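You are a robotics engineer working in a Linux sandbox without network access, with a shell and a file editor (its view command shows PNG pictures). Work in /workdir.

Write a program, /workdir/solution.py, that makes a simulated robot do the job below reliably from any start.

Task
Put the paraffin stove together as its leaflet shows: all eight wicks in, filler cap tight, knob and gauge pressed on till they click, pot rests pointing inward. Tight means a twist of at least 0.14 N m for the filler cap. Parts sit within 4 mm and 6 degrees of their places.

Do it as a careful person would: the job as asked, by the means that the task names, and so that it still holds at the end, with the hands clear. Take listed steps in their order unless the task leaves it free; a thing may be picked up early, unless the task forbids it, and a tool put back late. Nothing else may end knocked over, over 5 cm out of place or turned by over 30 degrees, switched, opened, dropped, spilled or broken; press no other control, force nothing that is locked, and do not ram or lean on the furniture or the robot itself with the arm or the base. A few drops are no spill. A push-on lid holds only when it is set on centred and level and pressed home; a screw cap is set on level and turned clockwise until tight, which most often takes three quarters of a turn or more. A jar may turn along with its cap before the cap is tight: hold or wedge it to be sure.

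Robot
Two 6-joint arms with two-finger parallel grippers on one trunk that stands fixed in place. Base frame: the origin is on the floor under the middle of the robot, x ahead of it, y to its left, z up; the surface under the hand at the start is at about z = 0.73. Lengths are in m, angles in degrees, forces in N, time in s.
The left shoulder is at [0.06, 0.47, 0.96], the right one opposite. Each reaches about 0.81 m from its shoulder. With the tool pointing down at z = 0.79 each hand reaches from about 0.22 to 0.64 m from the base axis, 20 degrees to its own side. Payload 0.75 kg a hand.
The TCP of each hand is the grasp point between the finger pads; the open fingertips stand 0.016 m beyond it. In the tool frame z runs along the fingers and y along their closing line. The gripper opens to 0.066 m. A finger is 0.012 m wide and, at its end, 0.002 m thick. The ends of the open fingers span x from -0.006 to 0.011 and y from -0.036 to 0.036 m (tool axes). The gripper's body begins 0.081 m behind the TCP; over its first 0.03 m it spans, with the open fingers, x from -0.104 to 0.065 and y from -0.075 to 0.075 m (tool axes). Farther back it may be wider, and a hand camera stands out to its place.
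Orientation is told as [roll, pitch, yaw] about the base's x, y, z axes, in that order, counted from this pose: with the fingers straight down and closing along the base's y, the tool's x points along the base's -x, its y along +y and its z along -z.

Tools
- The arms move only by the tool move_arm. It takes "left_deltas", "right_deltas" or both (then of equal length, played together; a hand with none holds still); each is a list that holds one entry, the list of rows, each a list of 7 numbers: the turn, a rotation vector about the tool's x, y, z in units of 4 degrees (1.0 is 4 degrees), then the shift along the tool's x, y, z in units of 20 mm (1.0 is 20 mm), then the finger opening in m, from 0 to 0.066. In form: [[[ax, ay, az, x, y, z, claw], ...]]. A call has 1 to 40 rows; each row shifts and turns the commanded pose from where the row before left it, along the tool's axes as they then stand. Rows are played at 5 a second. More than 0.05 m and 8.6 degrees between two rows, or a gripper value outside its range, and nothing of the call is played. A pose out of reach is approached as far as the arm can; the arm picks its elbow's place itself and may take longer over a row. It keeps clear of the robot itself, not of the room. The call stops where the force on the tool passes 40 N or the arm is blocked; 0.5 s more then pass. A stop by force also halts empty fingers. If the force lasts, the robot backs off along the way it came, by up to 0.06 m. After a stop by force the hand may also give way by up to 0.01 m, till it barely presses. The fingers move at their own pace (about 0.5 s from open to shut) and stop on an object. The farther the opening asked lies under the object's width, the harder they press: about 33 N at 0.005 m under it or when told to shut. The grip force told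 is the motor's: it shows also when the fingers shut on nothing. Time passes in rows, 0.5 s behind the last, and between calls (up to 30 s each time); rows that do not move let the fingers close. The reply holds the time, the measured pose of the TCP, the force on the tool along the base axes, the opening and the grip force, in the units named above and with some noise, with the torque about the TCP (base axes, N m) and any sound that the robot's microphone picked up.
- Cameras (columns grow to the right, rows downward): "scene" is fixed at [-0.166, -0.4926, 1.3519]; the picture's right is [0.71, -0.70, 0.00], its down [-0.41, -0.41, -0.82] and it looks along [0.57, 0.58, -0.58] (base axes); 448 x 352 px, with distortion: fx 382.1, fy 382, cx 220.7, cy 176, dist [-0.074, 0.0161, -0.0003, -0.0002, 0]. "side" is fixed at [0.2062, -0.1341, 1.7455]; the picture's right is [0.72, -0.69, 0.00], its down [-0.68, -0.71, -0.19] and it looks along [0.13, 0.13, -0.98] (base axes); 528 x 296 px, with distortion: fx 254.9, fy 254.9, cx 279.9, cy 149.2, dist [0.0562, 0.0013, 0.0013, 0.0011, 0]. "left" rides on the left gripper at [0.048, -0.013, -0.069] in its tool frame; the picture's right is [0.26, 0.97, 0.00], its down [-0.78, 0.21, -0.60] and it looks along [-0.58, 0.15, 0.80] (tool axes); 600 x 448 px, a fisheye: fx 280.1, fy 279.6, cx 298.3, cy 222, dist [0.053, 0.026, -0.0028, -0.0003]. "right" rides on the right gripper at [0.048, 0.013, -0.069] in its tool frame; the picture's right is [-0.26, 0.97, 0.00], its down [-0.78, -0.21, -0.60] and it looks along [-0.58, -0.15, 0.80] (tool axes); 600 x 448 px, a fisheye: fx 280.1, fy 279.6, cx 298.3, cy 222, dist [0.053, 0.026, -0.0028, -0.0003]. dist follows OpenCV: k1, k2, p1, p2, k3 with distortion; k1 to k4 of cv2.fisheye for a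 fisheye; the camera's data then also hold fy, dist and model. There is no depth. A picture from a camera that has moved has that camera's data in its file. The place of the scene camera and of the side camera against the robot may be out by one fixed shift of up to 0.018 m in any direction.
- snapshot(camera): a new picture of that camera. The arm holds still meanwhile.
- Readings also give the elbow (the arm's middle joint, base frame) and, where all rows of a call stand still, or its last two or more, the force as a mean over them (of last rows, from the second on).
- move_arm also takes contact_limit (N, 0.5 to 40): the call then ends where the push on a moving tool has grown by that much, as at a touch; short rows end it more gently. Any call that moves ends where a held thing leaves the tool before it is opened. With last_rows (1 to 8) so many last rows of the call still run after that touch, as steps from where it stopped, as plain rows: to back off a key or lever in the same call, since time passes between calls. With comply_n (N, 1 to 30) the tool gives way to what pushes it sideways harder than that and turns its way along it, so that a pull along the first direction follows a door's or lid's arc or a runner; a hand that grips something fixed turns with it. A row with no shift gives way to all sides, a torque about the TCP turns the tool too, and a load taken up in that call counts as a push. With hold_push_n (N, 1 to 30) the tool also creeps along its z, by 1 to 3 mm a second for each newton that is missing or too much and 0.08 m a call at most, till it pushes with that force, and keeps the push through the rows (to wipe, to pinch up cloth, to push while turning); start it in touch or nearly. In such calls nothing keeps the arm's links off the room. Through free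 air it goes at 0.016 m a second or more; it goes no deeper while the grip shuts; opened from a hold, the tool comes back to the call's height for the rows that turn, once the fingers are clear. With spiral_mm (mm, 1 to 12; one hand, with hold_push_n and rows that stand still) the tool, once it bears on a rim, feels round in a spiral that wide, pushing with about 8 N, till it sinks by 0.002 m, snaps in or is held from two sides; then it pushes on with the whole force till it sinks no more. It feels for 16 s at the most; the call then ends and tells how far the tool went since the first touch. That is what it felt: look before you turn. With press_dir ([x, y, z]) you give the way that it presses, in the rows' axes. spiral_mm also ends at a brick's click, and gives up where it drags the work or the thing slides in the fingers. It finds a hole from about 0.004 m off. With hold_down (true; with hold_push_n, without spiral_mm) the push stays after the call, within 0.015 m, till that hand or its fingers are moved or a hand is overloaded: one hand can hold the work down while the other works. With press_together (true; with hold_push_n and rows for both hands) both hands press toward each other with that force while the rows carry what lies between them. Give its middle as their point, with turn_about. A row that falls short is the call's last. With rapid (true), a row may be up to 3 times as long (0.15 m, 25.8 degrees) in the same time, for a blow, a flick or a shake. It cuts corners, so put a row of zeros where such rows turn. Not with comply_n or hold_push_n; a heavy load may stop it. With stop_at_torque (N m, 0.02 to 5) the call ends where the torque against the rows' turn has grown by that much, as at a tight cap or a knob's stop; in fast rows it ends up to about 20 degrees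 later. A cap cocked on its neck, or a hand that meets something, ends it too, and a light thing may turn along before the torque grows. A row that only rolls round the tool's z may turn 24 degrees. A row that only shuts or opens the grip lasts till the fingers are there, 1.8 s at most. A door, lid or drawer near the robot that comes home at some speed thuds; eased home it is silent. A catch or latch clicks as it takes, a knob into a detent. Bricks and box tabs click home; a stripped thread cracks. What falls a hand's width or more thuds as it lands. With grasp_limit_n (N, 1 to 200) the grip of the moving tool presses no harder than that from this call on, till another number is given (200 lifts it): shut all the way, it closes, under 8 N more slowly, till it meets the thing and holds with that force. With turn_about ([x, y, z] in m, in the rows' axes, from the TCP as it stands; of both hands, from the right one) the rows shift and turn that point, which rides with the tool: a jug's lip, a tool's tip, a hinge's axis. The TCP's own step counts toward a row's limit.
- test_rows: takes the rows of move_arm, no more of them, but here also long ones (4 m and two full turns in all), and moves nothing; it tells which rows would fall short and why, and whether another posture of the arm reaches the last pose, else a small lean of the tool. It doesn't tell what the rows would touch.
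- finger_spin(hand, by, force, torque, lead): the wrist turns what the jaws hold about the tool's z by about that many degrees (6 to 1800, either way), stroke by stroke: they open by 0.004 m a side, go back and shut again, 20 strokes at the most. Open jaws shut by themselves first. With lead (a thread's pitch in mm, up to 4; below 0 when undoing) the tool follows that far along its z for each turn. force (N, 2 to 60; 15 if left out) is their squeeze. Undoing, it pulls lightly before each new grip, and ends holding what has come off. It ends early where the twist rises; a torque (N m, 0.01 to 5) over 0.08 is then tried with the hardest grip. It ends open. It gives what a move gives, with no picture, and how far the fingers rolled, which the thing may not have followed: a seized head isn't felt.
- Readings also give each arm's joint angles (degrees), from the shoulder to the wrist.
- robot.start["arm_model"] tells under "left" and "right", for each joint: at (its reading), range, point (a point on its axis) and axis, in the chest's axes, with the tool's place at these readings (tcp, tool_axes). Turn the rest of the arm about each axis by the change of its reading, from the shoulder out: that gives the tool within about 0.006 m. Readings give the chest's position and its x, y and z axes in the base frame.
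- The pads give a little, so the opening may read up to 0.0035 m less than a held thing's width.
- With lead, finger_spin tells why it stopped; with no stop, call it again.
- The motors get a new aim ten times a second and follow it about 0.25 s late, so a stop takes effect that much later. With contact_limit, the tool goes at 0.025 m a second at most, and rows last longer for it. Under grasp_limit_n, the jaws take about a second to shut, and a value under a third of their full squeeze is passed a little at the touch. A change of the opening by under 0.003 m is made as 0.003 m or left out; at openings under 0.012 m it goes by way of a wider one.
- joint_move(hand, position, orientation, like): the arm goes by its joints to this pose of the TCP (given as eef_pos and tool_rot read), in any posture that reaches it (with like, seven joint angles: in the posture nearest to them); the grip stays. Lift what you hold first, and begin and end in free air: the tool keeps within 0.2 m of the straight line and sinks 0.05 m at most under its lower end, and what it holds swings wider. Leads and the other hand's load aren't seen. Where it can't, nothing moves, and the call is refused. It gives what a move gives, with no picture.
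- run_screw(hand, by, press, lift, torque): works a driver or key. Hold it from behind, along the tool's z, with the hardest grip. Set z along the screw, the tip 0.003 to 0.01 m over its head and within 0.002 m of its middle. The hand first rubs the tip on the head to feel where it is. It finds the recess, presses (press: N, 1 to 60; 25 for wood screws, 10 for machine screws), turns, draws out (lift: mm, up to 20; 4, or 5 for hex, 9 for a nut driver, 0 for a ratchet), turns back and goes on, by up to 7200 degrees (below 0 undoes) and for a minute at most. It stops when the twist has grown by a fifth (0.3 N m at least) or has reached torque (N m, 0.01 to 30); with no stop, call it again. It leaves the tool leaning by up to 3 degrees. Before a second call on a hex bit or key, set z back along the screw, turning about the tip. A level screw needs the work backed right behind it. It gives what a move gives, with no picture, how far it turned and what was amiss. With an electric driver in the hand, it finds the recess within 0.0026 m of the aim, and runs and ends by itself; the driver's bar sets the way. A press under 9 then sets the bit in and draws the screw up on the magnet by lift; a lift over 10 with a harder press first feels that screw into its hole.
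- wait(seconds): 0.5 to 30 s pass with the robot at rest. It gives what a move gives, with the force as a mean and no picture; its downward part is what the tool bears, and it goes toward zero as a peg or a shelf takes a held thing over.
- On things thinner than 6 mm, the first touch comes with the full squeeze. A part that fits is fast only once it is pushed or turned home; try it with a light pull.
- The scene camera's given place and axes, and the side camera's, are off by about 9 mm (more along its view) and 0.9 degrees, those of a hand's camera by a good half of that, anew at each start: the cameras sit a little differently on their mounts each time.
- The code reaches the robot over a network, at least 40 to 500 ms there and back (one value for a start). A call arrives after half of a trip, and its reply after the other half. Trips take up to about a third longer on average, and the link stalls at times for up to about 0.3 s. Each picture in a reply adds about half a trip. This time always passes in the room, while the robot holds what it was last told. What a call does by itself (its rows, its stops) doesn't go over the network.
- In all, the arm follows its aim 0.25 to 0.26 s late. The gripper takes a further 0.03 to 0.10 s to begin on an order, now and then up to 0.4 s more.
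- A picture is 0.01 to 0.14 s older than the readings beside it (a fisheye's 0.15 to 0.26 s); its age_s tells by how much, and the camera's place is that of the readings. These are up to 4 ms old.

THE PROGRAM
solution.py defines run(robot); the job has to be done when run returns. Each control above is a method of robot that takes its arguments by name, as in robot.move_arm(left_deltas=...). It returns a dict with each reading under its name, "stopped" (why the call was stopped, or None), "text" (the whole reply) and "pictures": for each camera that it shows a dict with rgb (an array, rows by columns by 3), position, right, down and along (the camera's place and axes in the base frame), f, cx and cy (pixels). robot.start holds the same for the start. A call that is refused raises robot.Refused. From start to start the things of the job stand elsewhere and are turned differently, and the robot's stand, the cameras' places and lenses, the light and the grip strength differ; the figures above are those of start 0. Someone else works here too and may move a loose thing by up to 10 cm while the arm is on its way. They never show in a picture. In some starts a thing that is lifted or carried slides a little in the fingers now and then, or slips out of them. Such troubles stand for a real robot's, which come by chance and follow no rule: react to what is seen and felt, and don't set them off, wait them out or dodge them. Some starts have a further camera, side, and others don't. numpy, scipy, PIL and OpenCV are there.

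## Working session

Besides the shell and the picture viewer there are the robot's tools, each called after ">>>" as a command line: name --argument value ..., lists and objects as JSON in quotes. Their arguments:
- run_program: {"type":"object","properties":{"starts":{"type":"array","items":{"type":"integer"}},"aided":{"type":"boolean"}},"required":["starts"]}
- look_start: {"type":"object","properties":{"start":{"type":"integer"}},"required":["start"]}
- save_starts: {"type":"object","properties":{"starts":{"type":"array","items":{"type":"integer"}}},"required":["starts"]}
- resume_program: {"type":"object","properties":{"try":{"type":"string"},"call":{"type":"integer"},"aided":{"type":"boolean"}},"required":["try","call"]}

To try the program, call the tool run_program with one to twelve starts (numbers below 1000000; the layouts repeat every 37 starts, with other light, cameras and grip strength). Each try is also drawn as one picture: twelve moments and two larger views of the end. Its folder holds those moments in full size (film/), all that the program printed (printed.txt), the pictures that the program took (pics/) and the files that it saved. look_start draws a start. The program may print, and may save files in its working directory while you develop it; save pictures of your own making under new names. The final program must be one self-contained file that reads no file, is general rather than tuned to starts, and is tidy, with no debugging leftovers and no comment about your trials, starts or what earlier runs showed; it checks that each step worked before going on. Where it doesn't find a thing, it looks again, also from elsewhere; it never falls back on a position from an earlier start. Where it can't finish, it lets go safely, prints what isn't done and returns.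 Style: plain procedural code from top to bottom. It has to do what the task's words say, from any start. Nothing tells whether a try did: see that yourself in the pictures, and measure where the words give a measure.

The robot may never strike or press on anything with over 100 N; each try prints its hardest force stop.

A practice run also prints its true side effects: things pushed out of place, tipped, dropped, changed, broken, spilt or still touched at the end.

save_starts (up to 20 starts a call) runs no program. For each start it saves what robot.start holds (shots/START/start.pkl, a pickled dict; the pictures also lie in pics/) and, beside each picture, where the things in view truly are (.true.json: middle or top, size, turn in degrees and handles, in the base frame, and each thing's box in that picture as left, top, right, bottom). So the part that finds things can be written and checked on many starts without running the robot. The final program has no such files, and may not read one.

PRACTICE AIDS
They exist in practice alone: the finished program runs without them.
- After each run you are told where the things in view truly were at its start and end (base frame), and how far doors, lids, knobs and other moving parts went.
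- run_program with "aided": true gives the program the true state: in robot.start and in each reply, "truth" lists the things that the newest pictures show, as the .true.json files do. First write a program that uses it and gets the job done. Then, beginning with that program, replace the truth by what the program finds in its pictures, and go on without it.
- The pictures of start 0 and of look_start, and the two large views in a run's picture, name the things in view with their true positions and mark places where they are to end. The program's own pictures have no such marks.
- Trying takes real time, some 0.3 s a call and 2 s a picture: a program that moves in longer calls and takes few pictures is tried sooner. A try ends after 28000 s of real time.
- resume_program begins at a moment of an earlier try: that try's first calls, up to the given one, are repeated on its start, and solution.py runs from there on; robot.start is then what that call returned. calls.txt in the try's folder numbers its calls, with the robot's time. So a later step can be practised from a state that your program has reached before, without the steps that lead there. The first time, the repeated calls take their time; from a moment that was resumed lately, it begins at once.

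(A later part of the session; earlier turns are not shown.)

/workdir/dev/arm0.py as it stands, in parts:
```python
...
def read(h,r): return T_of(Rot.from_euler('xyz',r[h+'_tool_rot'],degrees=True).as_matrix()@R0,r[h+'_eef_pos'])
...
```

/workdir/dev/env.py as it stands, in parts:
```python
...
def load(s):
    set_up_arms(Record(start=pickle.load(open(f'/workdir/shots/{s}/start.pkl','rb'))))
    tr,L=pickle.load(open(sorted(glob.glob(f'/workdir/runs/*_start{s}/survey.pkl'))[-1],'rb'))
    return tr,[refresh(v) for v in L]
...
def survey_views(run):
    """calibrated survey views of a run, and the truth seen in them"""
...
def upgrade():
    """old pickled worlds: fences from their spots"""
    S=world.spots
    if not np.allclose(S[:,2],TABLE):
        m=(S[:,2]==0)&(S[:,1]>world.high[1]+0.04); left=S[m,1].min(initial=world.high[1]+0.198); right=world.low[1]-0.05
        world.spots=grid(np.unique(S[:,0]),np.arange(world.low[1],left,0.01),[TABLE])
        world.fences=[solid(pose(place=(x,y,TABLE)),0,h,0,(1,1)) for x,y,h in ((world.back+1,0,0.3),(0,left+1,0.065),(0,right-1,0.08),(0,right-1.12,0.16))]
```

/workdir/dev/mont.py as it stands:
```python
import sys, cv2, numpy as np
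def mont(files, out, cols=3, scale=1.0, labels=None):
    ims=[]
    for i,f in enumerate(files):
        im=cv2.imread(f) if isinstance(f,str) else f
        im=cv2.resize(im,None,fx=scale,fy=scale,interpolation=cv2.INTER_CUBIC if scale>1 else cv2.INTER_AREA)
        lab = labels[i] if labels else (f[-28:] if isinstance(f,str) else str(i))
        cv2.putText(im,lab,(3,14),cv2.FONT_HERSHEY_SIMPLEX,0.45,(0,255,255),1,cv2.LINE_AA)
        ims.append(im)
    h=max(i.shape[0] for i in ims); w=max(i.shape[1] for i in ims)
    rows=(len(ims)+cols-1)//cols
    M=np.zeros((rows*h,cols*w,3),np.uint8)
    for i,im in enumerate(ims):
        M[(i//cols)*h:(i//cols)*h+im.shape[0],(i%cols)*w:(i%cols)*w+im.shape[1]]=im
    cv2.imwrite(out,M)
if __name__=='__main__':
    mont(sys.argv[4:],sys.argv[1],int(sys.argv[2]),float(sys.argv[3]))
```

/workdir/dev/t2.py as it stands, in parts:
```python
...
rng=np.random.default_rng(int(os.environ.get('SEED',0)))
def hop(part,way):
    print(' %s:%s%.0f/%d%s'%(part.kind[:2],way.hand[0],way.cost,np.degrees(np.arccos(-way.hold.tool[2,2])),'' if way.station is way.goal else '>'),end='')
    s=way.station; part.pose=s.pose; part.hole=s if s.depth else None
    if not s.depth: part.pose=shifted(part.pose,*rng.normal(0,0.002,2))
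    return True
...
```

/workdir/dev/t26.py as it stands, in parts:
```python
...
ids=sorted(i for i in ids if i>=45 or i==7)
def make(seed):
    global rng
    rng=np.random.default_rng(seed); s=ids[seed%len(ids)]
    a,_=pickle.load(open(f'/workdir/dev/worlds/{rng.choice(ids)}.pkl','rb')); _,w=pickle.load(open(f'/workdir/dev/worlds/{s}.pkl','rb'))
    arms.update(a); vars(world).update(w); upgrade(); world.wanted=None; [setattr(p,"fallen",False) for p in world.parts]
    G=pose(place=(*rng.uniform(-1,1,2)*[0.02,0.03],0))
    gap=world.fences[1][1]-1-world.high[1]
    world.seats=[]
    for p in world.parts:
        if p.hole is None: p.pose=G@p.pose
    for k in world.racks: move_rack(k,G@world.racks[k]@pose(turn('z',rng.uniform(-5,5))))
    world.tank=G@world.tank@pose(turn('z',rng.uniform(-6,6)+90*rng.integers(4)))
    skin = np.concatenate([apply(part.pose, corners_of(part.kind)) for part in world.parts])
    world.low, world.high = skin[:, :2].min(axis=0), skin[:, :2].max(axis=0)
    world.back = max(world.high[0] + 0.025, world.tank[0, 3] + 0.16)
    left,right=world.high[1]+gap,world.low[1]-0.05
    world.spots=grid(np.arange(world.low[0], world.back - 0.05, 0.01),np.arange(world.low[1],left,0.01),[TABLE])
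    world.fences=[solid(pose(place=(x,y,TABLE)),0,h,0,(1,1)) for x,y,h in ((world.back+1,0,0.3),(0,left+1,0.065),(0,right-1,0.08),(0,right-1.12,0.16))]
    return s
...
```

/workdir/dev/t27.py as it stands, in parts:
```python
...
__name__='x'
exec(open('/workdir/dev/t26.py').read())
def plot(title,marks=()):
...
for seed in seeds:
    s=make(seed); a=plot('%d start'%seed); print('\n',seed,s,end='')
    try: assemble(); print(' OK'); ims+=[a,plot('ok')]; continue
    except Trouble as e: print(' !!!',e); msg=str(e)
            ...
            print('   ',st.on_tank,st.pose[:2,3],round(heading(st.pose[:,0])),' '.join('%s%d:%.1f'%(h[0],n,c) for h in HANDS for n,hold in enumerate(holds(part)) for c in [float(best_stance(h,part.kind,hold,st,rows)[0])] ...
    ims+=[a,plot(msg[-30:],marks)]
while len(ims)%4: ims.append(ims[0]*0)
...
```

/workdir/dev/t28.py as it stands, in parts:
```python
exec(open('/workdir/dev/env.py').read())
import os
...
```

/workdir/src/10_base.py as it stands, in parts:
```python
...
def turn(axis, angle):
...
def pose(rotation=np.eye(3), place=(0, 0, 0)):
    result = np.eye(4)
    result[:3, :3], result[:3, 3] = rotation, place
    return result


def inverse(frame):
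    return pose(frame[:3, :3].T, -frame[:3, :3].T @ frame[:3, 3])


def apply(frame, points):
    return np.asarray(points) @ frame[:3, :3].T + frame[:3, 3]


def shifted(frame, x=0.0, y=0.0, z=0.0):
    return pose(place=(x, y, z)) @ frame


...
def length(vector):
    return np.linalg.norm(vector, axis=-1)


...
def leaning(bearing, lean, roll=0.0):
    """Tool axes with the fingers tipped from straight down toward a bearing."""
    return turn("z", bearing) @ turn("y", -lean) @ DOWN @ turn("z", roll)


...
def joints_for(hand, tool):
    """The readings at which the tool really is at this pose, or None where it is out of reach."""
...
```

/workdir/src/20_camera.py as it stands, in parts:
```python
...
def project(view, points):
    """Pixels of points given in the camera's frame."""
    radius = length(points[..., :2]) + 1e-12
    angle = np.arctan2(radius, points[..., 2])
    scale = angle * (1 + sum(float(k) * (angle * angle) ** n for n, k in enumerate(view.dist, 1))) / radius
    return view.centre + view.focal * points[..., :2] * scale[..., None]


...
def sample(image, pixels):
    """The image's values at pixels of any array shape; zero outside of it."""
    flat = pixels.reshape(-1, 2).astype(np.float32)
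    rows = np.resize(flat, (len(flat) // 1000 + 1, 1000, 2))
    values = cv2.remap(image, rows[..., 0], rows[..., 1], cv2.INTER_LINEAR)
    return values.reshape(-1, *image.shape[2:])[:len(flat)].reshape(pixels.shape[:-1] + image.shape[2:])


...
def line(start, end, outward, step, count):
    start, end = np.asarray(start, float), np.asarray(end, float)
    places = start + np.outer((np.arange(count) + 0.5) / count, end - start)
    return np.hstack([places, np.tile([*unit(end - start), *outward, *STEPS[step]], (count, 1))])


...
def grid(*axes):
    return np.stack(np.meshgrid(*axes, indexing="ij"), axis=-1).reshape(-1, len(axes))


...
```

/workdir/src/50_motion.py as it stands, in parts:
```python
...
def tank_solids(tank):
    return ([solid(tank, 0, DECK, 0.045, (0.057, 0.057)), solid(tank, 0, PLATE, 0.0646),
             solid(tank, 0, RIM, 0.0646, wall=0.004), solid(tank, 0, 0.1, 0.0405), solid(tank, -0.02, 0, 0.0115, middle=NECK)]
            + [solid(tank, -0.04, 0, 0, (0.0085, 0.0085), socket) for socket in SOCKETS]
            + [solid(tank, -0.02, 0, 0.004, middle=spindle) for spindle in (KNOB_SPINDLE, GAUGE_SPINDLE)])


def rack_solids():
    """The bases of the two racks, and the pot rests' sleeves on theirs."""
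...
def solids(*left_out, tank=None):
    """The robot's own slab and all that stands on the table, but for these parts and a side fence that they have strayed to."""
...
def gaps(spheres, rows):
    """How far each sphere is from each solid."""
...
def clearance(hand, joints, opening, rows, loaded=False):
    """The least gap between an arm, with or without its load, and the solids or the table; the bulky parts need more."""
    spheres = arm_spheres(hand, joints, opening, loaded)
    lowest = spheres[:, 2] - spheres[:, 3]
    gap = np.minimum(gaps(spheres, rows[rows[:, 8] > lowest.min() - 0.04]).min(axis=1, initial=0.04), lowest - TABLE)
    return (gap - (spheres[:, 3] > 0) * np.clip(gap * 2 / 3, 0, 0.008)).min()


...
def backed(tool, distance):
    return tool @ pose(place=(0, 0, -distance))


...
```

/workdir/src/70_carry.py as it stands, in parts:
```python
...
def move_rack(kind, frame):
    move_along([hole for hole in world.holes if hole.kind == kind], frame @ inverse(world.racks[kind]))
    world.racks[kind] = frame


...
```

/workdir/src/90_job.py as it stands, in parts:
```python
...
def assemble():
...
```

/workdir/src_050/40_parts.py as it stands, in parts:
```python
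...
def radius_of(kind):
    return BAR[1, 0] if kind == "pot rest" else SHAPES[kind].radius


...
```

View /workdir/v/m.jpg

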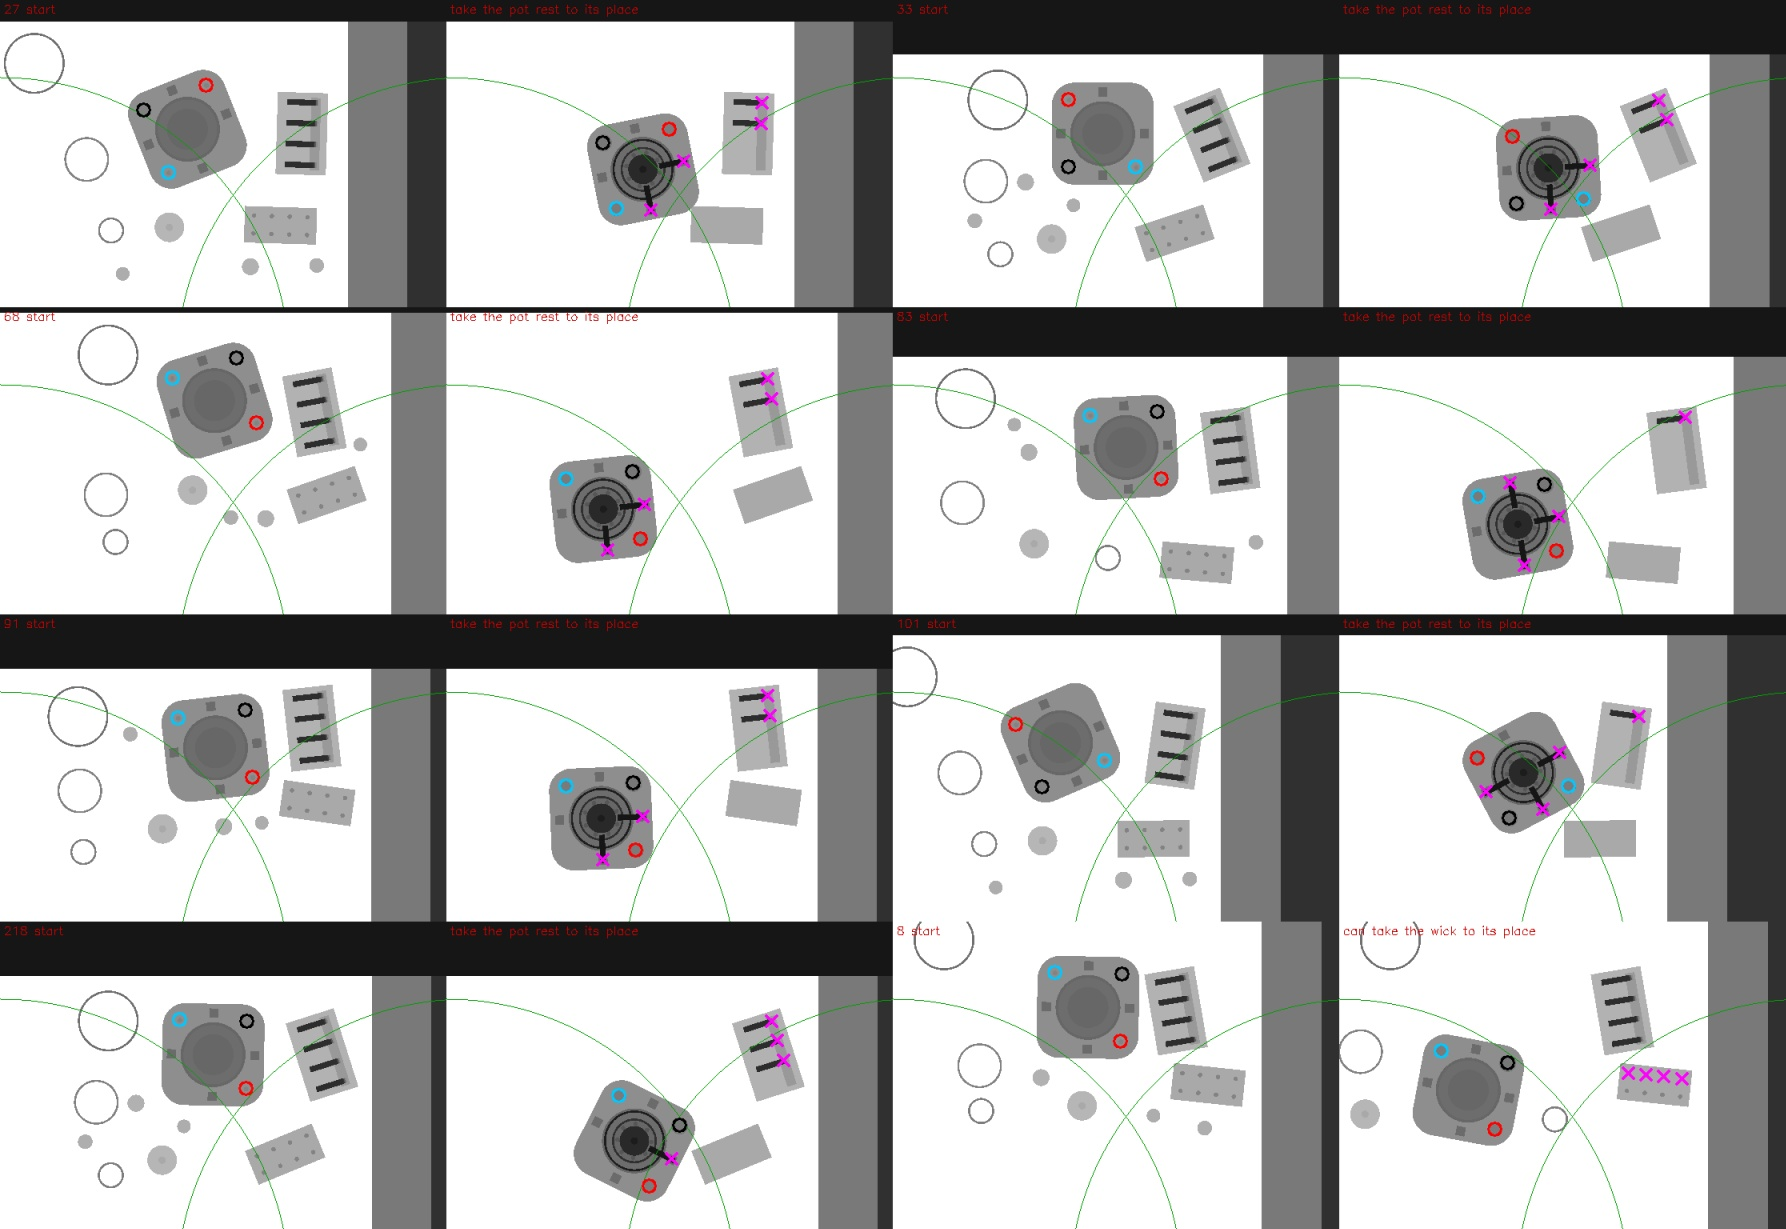

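```bash
cd /workdir; sed -i 's/^    s=way.station; part.pose=s.pose/    world.wanted=part; s=way.station; part.pose=s.pose/' dev/t2.py
python3 - <<'EOF'
s=open('/workdir/dev/t26.py').read()
a=s.index("    G=pose(place"); b=s.index("    skin = np")
s=s[:a]+'''    gap=world.fences[1][1]-1-world.high[1]; world.seats=[]; world.fences=[]
    LOOSE=['heat shield','outer sleeve','inner sleeve','flame spreader','cap','gauge','knob']
    t0=world.tank.copy(); r0=dict(world.racks)
    def body(r): return np.array([[*apply(pose(turn('z',np.degrees(r[2])),[r[0],r[1],0]),[a*r[3],b*r[4],0])[:2],TABLE+0.005,0] for a in np.linspace(-1,1,9) for b in np.linspace(-1,1,9)])
    while True:
        G=pose(place=(*rng.normal(0,1,2)*[0.012,0.025],0))
        world.tank=pose(turn('z',rng.normal(0,8)+rng.choice([-90,90,180,0],p=[.45,.25,.15,.15])),(G@t0)[:3,3])
        for k in r0:
            o=WORLDS[rng.integers(len(WORLDS))]
            move_rack(k,pose(o['racks'][k][:3,:3]@turn('z',rng.normal(0,3)),world.tank[:3,3]+(o['racks'][k]-o['tank'])[:3,3]+[*rng.normal(0,0.008,2),0]))
        R=rack_solids(); T=tank_solids(world.tank)[:1]
        if not(0.46<world.tank[0,3]<0.635 and -0.11<world.tank[1,3]<0.22 and world.racks['pot rest'][0,3]<0.645 and body(R[0])[:,0].min()>0.24 and world.racks['wick'][0,3]<0.455): continue
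        if gaps(body(R[0]),T+[R[1]]).min()>0.02 and gaps(body(R[1]),T).min()>0.02: break
    P={p.kind:p for p in world.parts}
    for k in LOOSE: P[k].held=True
    for k in LOOSE:
        for n in range(5000):
            o=WORLDS[rng.integers(len(WORLDS))]; kk=k if k not in LOOSE[4:] else rng.choice(LOOSE[4:])
            rel=([p for p in o['parts'] if p.kind==kk][0].pose-o['tank'])[:3,3]
            c=world.tank[:3,3]+rel*[1,1,0]+[*rng.normal(0,0.015+n*2e-5,2),0]
            reach=min(length(c[:2]-SHOULDER[h][:2]) for h in HANDS)
            if c[0]>0.258 and reach<0.72 and -0.33<c[1]<0.42 and gaps(np.array([[*c[:2],TABLE+0.005,radius_of(k)]]),solids()).min()>0.022: break
        P[k].pose=pose(place=c); P[k].held=False
'''+s[b:]
s=s.replace("def make(seed):","WORLDS=[pickle.load(open(f'/workdir/dev/worlds/{s}.pkl','rb'))[1] for s in ids]\ndef make(seed):")
open('/workdir/dev/t26.py','w').write(s)
EOF
cat > dev/p26.sh <<'EOF'
#!/bin/bash
# usage: p26.sh from to
export OMP_NUM_THREADS=1 OPENBLAS_NUM_THREADS=1
m=$(( ($1+$2)/2 ))
python3 /workdir/dev/t26.py $1 $m > /tmp/p26a.txt 2>&1 &
python3 /workdir/dev/t26.py $m $2 > /tmp/p26b.txt 2>&1
wait
cat /tmp/p26a.txt /tmp/p26b.txt > /tmp/p26_$3.txt
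grep -c . /tmp/p26_$3.txt; grep -h '!!!\|Error' /tmp/p26_$3.txt | sed 's/\(wi:[a-z0-9/]* \)\+/wi.. /' | cut -c1-240
EOF
chmod +x dev/p26.sh; dev/p26.sh 0 300 a
```

```text
Still running in the background as job /tmp/bash_jobs.1000/185ed616ca25 (pid 16839).
```

```bash
cat /tmp/bash_jobs.1000/185ed616ca25/stdout /tmp/bash_jobs.1000/185ed616ca25/stderr
```

```text
300
1 45 [0.52 0.02] 86 fl:l4/0 ca:r4/0 ga:l4/0 Pl8 Pl0 !!! no hand can take the cap to its place -> [0.37 0.03] (15s)
8 52 [0.59 0.05] -3 ou:l4/0 fl:l4/0 ca:l4/0 kn:r5/19 ga:r4/10 Pl16 Pl0 Pr16 Pl0 ca:l16/19 !!! no hand can take the gauge to its place -> [0.42 0.03] (15s)
11 55 [0.61 0.09] -94 fl:l6/19 ca:l4/0 ga:l4/0 !!! no hold on tank -> [0.61 0.09] (2s)
26 70 [0.59 0.22] -167 fl:l4/0 ca:l4/0 ga:l4/0 Pl0 Pl0 ca:l4/0 ga:l5/0 kn:l4/0 wi.. in:l4/0 ou:l4/0 he:l5/10 fl:l4/0 po:l13/52> po:l5/19 po:l13/52> po:l4/0 po:l18/68 !!! no hand can take the pot rest to its place -> [0.46 0.19] (7s)
49 56 [0.58 0.21] 78 fl:l5/10 in:l4/0 ca:l4/0 Pl0 Pl0 kn:l4/0 Pl0 ca:l4/0 ga:l4/0 kn:l4/0 wi.. in:l4/0 ou:l4/0 he:l4/0 fl:l5/0 po:l10/52 po:l15/59> po:l4/0 !!! no hand can take the pot rest to its place -> [0.38 0.21] (7s)
52 59 [0.58 0.12] -79 ga:l4/0 Pl8 Pl0 !!! no hand can take the cap to its place -> [0.5  0.12] (15s)
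53 60 [0.55 0.03] -97 fl:l4/0 in:l4/0 ca:l4/0 kn:l4/10 Pl8 Pl0 Pl0 ca:l4/0 !!! no hand can take the gauge to its place -> [0.38 0.06] (11s)
59 66 [0.56 0.2 ] -90 in:l4/0 ca:l4/0 ga:l5/10 Pl0 Pl0 Pl0 Pl0 ca:l4/0 ga:l4/10 kn:l4/0 wi.. in:l4/0 ou:l4/0 he:l4/0 fl:l5/10 po:l10/50 po:l9/52 po:l16/68> po:l4/0 !!! no hand can take the pot rest to its place -> [0.32 0.15] (7s)
80 50 [0.51 0.02] 88 fl:l5/10 ca:r4/10 Pl8 Pl0 !!! no hand can take the cap to its place -> [0.37 0.06] (14s)
82 52 [0.63 0.05] 99 fl:l4/0 in:l4/0 ca:l4/0 kn:l4/0 Pl32 Pl8 Pl0 ca:l4/0 !!! no hand can take the gauge to its place -> [0.43 0.06] (8s)
100 70 [0.63 0.2 ] 83 fl:l5/0 in:l4/0 ca:l4/0 ga:l4/0 Pl0 Pl0 Pl0 ca:l4/0 ga:l4/0 kn:l7/19 wi.. in:l4/0 ou:l4/0 he:l5/19 fl:l5/0 po:r13/59> po:l5/0 po:r15/59> po:l5/0 !!! no hand can take the pot rest to its place -> [0.42 0.22] (7s)
121 54 [0.49 0.05] 96 fl:l5/0 ca:l4/0 kn:l5/0 Pl0 Pl0 ca:l4/0 !!! no hand can take the gauge to its place -> [0.36 0.07] (15s)
123 56 [0.58 0.19] 98 ca:l5/0 Pl0 ca:l5/0 ga:l4/0 !!! no hand can take the knob to its place -> [0.5  0.18] (10s)
130 63 [0.58 0.02] -178 he:l4/0 fl:l4/0 in:r4/10 ca:r5/10 ga:l4/0 Pl24 ou:l4/0 Pl16 Pl0 !!! no hand can take the cap to its place -> [0.4  0.07] (15s)
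150 46 [ 0.6  -0.09] 103 he:l9/40 ou:l4/0 fl:r4/0 in:l4/0 kn:r4/0 ga:r4/0 Pl48 Pl24 Pr16 Pr0 !!! no hand can take the cap to its place -> [0.4  0.01] (16s)
163 59 [0.57 0.18] -87 fl:l4/0 ca:l5/19 kn:l4/0 ga:l4/0 Pl0 Pl0 Pl0 ca:r4/10 ga:l4/0 kn:l4/0 wi.. in:l4/0 ou:l4/0 he:l4/0 fl:l4/0 po:r12/50> po:l4/0 po:r14/52> po:l6/10 po:r14/59> po:l5/10 !!! no hand can take the pot rest to its place -> [
172 68 [0.55 0.12] -91 ca:l5/19 ga:l4/0 Pl0 Pl0 Pl0 ca:r4/0 ga:l5/0 kn:r10/19> kn:l4/10 wi.. in:l4/0 ou:l4/0 he:l4/0 fl:l4/0 po:r12/40> po:l6/10 po:r9/59 po:r12/68 !!! no hand can take the pot rest to its place -> [0.37 0.11] (9s)
179 75 [0.62 0.03] -75 fl:l4/0 ca:l5/19 ga:l5/0 Pr32 Pr24 Pl8 ca:l5/10 !!! no hand can take the gauge to its place -> [0.43 0.02] (8s)
205 64 [0.61 0.09] -86 ou:l4/0 fl:l4/0 in:l4/0 kn:l4/0 Pl24 Pl8 Pl0 Pl0 ca:r5/19 !!! no hand can take the gauge to its place -> [0.39 0.16] (15s)
211 70 [0.63 0.17] -173 ou:l4/0 fl:l5/0 ca:l7/29 Pl8 Pl0 Pl0 Pl0 ca:l7/19 ga:r8/29 kn:r8/0> kn:l4/0 wi.. in:l4/0 ou:l4/0 he:l4/0 fl:l5/0 po:r14/59> po:l5/0 po:r16/68> po:l5/0 po:r17/68> po:l4/0 !!! no hand can take the pot rest to its place
232 54 [0.47 0.11] 91 !!! no hand can take the cap to its place -> [0.47 0.11] (15s)
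272 57 [0.56 0.06] -79 he:l4/0 fl:l5/10 ga:l5/10 Pl8 ou:l4/0 Pl0 Pl0 Pl0 !!! no hand can take the cap to its place -> [0.35 0.09] (12s)
285 70 [0.62 0.15] 88 ou:l4/0 fl:l5/0 kn:l4/0 ga:l5/19 Pl32 Pl0 Pl0 Pl0 !!! no hand can take the cap to its place -> [0.38 0.18] (14s)
297 45 [0.54 0.05] -83 ca:l4/0 Pl8 Pl0 ca:l5/10 !!! no hand can take the gauge to its place -> [0.44 0.04] (16s)
```

```bash
cd /workdir; export OMP_NUM_THREADS=1; python3 - <<'EOF'
s=open('/workdir/dev/t27.py').read()
s=s.replace("a=plot('%d start'%seed); ","").replace("ims+=[a,plot('ok')]; ","").replace("ims+=[a,plot(msg[-30:],marks)]","ims+=[plot('%d %s'%(seed,kind[0] if kind else msg),marks)]")
s=s.replace("[:4]:\n        rows","[:1]:\n        rows").replace("[:200])","[:110])")
s=s.replace("print('\\n',seed,s,end='')","print(seed,end='')\n    import io,contextlib").replace("try: assemble(); print(' OK');","try:\n        with contextlib.redirect_stdout(io.StringIO()): assemble()\n        print(' OK');")
open('/workdir/dev/t27.py','w').write(s)
EOF
python3 dev/t27.py 1 8 52 53 80 82 121 123 130 150 179 205 232 272 285 297 11
```

```text
1 !!! no hand can take the cap to its place
    False [ 0.43 -0.22] 0 r0:0.1 r1:0.1 r2:0.3 r3:0.4 r4:0.7 r5:1.3 r6:2.3
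    True [0.44 0.1 ] 89 l0:0.1 l1:0.0 l2:0.1 l3:0.1 l4:0.1 l5:0.1 l6:0.3 l7:0.6
8 !!! no hand can take the gauge to its place
    False [ 0.45 -0.14] 0 r0:1.1 r1:0.0 r2:0.0 r3:0.0 r4:0.4 r5:0.7
    True [0.51 0.07] -19 l0:0.6 l1:1.5 l3:0.6 l4:0.5 l5:0.3 l6:0.3 l7:0.5
52 !!! no hand can take the cap to its place
    False [ 0.64 -0.18] 0 
    True [0.44 0.05] -87 l0:0.2 l1:0.2 l2:0.1 l3:0.1 l4:0.1 l5:0.2 l6:0.3 l7:0.7 r0:1.9 r4:0.3 r5:0.0 r6:0.1 r7:0.3
53 !!! no hand can take the gauge to its place
    False [ 0.67 -0.14] 0 
    True [ 0.44 -0.01] -93 l1:3.3 l3:0.5 l4:0.0 r0:0.5 r1:1.1 r3:0.4 r4:0.0 r5:0.0 r6:0.1 r7:0.6
80 !!! no hand can take the cap to its place
    False [ 0.37 -0.26] 0 r0:0.4 r1:0.0 r2:0.0 r3:0.2 r4:0.6 r5:1.3
    True [0.46 0.1 ] 69 l0:0.1 l1:0.1 l2:0.0 l3:0.1 l4:0.1 l5:0.3 l6:0.4 l7:0.7
82 !!! no hand can take the gauge to its place
    False [ 0.69 -0.24] 0 
    True [0.37 0.13] 85 l0:0.4 l1:0.0 l2:0.0 l3:0.0 l4:0.0 l5:0.2 l6:0.6 l7:1.0
121 !!! no hand can take the gauge to its place
    False [ 0.49 -0.25] 0 r1:0.3 r2:1.6 r4:3.2
    True [0.3  0.14] 88 l0:0.4 l1:0.0 l2:0.0 l3:0.0 l4:0.1 l5:0.6 l6:1.0 l7:1.9
123 !!! no hand can take the knob to its place
    False [ 0.63 -0.13] 0 
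    True [0.57 0.12] 97 l1:3.4 l3:1.6 l4:0.0
130 !!! no hand can take the cap to its place
    False [ 0.32 -0.25] 0 r0:0.1 r1:0.0 r2:0.0 r3:0.4 r4:0.8 r5:1.5 r6:2.1 r7:2.6
    True [0.34 0.14] 173 l0:0.0 l1:0.0 l2:0.0 l3:0.0 l4:0.1 l5:0.3 l6:0.7 l7:1.3
150 !!! no hand can take the cap to its place
    False [ 0.44 -0.14] 0 r0:0.2 r1:0.2 r2:0.0 r3:0.0 r4:0.4 r5:0.9 r6:2.0
    True [0.47 0.08] 91 l0:0.2 l1:0.3 l2:0.2 l3:0.2 l4:0.1 l5:0.1 l6:0.3
179 !!! no hand can take the gauge to its place
    False [0.36 0.42] 0 l0:0.0 l1:0.0 l2:0.4 l3:0.8 l4:1.0 l5:1.5 l6:1.9 l7:2.9
    True [ 0.5  -0.05] -92 r0:1.1 r1:2.0 r4:0.0 r5:0.1
205 !!! no hand can take the gauge to its place
    False [ 0.67 -0.21] 0 
    True [0.45 0.08] -99 l0:3.5 l1:1.1 l2:0.0 l3:0.0 l4:0.0 r5:0.2 r6:0.0
232 !!! no hand can take the cap to its place
    False [ 0.6  -0.02] 0 
    True [0.54 0.17] 91 l0:0.2 l1:0.2 l2:0.2 l3:0.1 l4:0.1 l5:0.2 l6:0.3 l7:0.6
272 !!! no hand can take the cap to its place
    False [ 0.66 -0.07] 0 
    True [0.3  0.02] -83 l0:0.0 l1:0.0 l2:0.0 l3:0.1 l4:0.1 l5:0.4 l6:0.8 r0:0.4 r1:0.7 r2:0.0 r3:0.0 r4:0.0 r5:0.1 r6:0.4 r7:0.9
285 !!! no hand can take the cap to its place
    False [ 0.69 -0.15] 0 
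    True [0.44 0.25] 96 l0:0.0 l1:0.0 l2:0.0 l3:0.2 l4:0.2 l5:0.4 l6:0.8 l7:1.3
297 !!! no hand can take the gauge to its place
    False [ 0.27 -0.16] 0 r1:0.0 r2:0.0 r3:0.4
    True [ 0.5  -0.03] -93 
11 !!! no hold on tank
```

View /workdir/v/m.jpg

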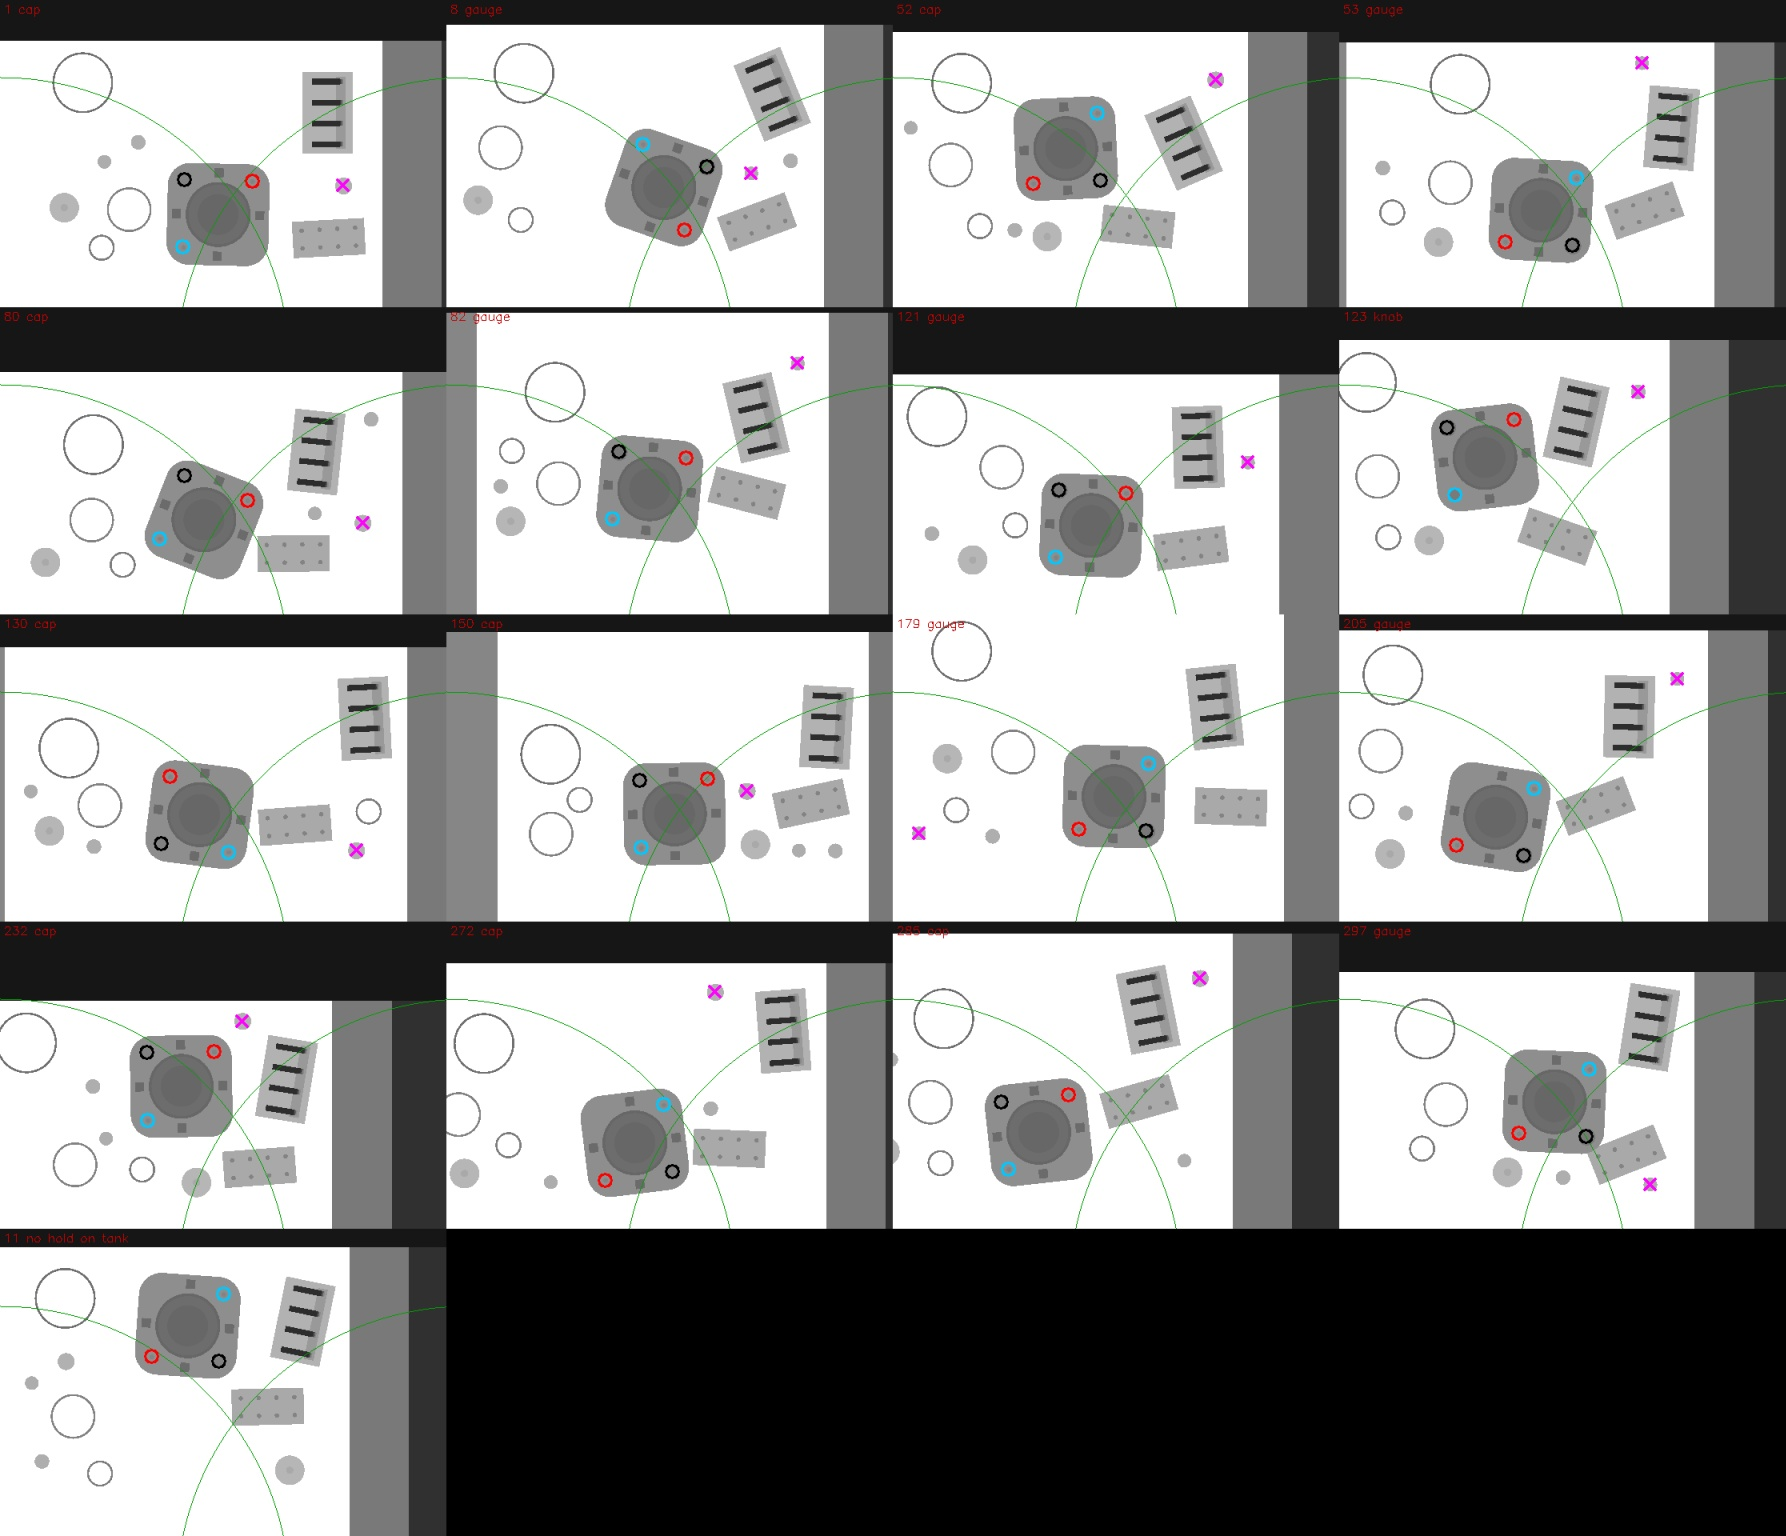

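```bash
cd /workdir; export OMP_NUM_THREADS=1; cat > dev/t29.py <<'EOF'
import sys,io,contextlib; seeds=list(map(int,sys.argv[1:]))
__name__='x'
exec(open('/workdir/dev/t26.py').read())
for seed in seeds:
    s=make(seed)
    try:
        with contextlib.redirect_stdout(io.StringIO()): assemble()
        print(seed,'OK'); continue
    except Trouble as e: msg=str(e)
    part=[p for p in world.parts if p.kind in msg and not p.fitted][0]
    rows=solids(part); h,wd=GRASPS[part.kind]; out=[]
    for tilt in (0,8,-8,16,-16,25,-25):
        best=(-1,None)
        for hand in HANDS:
          for b in range(-180,180,4):
            for lean in range(-20,58,4):
                axes=turn('z',b)@turn('x',tilt)@leaning(0,lean); tool=pose(axes,part.pose[:3,3]+[0,0,h+0.002]-axes@PINCH)
                J=[joints_for(hand,t) for t in (tool,backed(tool,0.045),shifted(tool,z=0.02))]
                if any(j is None or j[2]<27 for j in J): continue
                c=clearance(hand,J[0],wd+0.012,rows)
                if c>best[0]:
                    c=min([c]+[clearance(hand,j,wd+0.012,rows) for j in J[1:]])
                    if c>best[0]: best=(c,(hand[0],b,lean,round(J[0][2])))
        out.append('%d: %.1f %s'%(tilt,best[0]*1000,best[1]))
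    print(seed,part.kind,part.pose[:2,3],' | '.join(out).replace("'",""),flush=True)
EOF
python3 dev/t29.py 52 53 82 123 > /tmp/a.txt & python3 dev/t29.py 205 232 272 285; wait; cat /tmp/a.txt
```

```text
205 gauge [ 0.67 -0.21] 0: 1.9 (r, 20, 20, 36) | 8: 1.0 (r, 0, 20, 41) | -8: 1.1 (r, 36, 24, 49) | 16: 1.1 (r, -40, 12, 37) | -16: 1.1 (r, 32, 36, 67) | 25: 0.4 (r, -84, 0, 48) | -25: -2.0 (r, 32, 44, 75)
232 cap [ 0.6  -0.02] 0: -28.5 (r, 24, 40, 45) | 8: -29.7 (r, 16, 40, 47) | -8: -29.1 (r, 64, 52, 58) | 16: -29.3 (r, 4, 36, 44) | -16: -27.1 (r, 32, 44, 48) | 25: -27.1 (r, -12, 40, 48) | -25: -28.1 (r, 60, 32, 45)
272 cap [ 0.66 -0.07] 0: 1.9 (r, 20, 52, 52) | 8: 1.1 (r, 12, 48, 48) | -8: 1.1 (r, 28, 48, 49) | 16: -2.1 (r, 4, 48, 49) | -16: -2.1 (r, 32, 48, 49) | 25: -5.3 (r, -4, 40, 47) | -25: -5.3 (r, 52, 40, 47)
285 cap [ 0.69 -0.15] 0: -5.0 (r, 20, 36, 43) | 8: -9.7 (r, -8, 44, 46) | -8: 0.0 (r, 24, 36, 42) | 16: -10.4 (r, -16, 40, 46) | -16: -1.8 (r, 36, 36, 47) | 25: -6.7 (r, -24, 48, 51) | -25: -4.9 (r, 52, 28, 43)
52 cap [ 0.64 -0.18] 0: 1.5 (r, -160, -16, 40) | 8: 1.6 (r, -20, 16, 37) | -8: 1.6 (r, 44, 20, 48) | 16: 0.5 (r, -68, 0, 37) | -16: -0.8 (r, 64, 12, 43) | 25: -3.0 (r, -80, 0, 55) | -25: -8.8 (r, 40, 40, 77)
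53 gauge [ 0.67 -0.14] 0: -12.3 (r, 0, 40, 43) | 8: -15.8 (r, -8, 40, 46) | -8: -16.6 (r, 12, 40, 46) | 16: -13.8 (r, -20, 40, 46) | -16: -16.5 (r, 20, 40, 48) | 25: -20.8 (r, -32, 40, 47) | -25: -16.2 (r, 32, 36, 48)
82 gauge [ 0.69 -0.24] 0: 1.2 (r, 16, 28, 50) | 8: -0.4 (r, 0, 24, 45) | -8: 1.1 (r, 36, 24, 45) | 16: 1.0 (r, -36, 16, 37) | -16: 0.2 (r, 44, 24, 51) | 25: 0.4 (r, -84, 0, 45) | -25: -3.4 (r, 28, 48, 75)
123 knob [ 0.63 -0.13] 0: 3.3 (r, 12, 24, 39) | 8: 1.9 (r, -20, 36, 47) | -8: 4.3 (r, 28, 24, 42) | 16: 0.9 (r, -36, 32, 43) | -16: 1.3 (r, 36, 24, 45) | 25: -0.0 (r, -84, 0, 42) | -25: -1.2 (r, 124, -16, 45)
```

```bash
cd /workdir; ls shots | tr '\n' ' '; ls shots/0 shots/0/pics; python3 - <<'EOF'
import json,glob
d=json.load(open(sorted(glob.glob('/workdir/shots/0/pics/*scene*.true.json'))[0]))
print(type(d)); 
L=d if isinstance(d,list) else d.get('things',d)
for t in L: print({k:v for k,v in t.items() if k!='box'} if 'wick' not in str(t.get('name')) else '',)
EOF
```

```text
0 1 10 11 12 13 14 15 16 17 18 19 2 20 21 22 23 24 25 26 27 28 29 3 30 31 32 33 34 35 36 4 5 6 7 8 9 shots/0:
pics
start.pkl

shots/0/pics:
000_left.json
000_left.png
000_left.true.json
000_right.json
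000_right.png
000_right.true.json
000_scene.json
000_scene.png
000_scene.true.json
000_side.json
000_side.png
000_side.true.json
<class 'dict'>
{'name': 'stove tank', 'centre': [0.543, -0.045, 0.78], 'size': [0.204, 0.204, 0.1], 'yaw': -81.0, 'tilt': 0, 'foot_top_z': [0.73, 0.83]}








{'name': 'inner sleeve', 'centre': [0.288, 0.235, 0.767], 'size': [0.051, 0.051, 0.074], 'yaw': -102.0, 'tilt': 0, 'foot_top_z': [0.73, 0.804]}
{'name': 'outer sleeve', 'centre': [0.408, 0.17, 0.764], 'size': [0.089, 0.089, 0.068], 'yaw': 109.0, 'tilt': 0, 'foot_top_z': [0.73, 0.798]}
{'name': 'heat shield', 'centre': [0.574, 0.218, 0.774], 'size': [0.121, 0.121, 0.088], 'yaw': -134.0, 'tilt': 0, 'foot_top_z': [0.73, 0.818]}
{'name': 'flame spreader', 'centre': [0.288, 0.158, 0.743], 'size': [0.058, 0.058, 0.026], 'yaw': -2.0, 'tilt': 0, 'foot_top_z': [0.73, 0.756]}
{'name': 'pot rest', 'centre': [0.498, -0.266, 0.819], 'size': [0.055, 0.01, 0.148], 'yaw': -75.0, 'tilt': 3, 'foot_top_z': [0.744, 0.894]}
{'name': 'pot rest', 'centre': [0.539, -0.255, 0.819], 'size': [0.055, 0.01, 0.148], 'yaw': -75.0, 'tilt': 3, 'foot_top_z': [0.744, 0.894]}
{'name': 'pot rest', 'centre': [0.579, -0.243, 0.819], 'size': [0.055, 0.01, 0.148], 'yaw': -75.0, 'tilt': 3, 'foot_top_z': [0.744, 0.894]}
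```

View /workdir/start0/pics/000_scene.png

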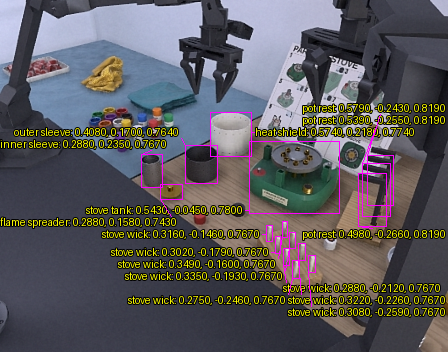

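```bash
cd /workdir; export OMP_NUM_THREADS=1; cat > dev/t30.py <<'EOF'
exec(open('/workdir/dev/env.py').read())
ims=[]
for run in sys.argv[1:]:
    V=survey_views(run); vars(world).update(world.old); upgrade()
    xs,ys=np.arange(0.16,0.92,CELL),np.arange(-0.55,0.6,CELL)
    num=0;den=1e-9
    for v in V:
        spots=apply(inverse(v.camera),grid(xs,ys,[TABLE]).reshape(len(xs),len(ys),3)).astype(np.float32); px=project(v,spots)
        steep=np.float32(v.camera[2,3]-TABLE)/length(spots); w=(sample(v.free,px)*(spots[...,2]>0)*steep**12)[...,None]
        num=num+w*sample(v.rgb,px); den=den+w
    im=(num/den).astype(np.uint8)[::-1,::-1,::-1].copy()
    for x in (0.2,0.7,0.8): cv2.line(im,(0,int((xs[-1]-x)/CELL)),(im.shape[1],int((xs[-1]-x)/CELL)),(0,255,255),1)
    cv2.line(im,(0,int((xs[-1]-world.back)/CELL)),(im.shape[1],int((xs[-1]-world.back)/CELL)),(0,0,255),1)
    cv2.putText(im,run,(4,16),0,0.5,(0,0,255),2); ims.append(im)
while len(ims)%3: ims.append(ims[0]*0)
cv2.imwrite('/workdir/v/m.jpg',np.vstack([np.hstack(ims[i:i+3]) for i in range(0,len(ims),3)]))
EOF
ls -d runs/04[5-9]_start{76,50,58,52,55,63} 2>/dev/null; python3 dev/t30.py 045_start76 045_start50 048_start58 045_start52 045_start55 048_start63 050_start80 050_start74 050_start71
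```

```text
runs/045_start50
runs/045_start52
runs/045_start55
runs/045_start76
runs/046_start52
runs/048_start58
runs/048_start63
```

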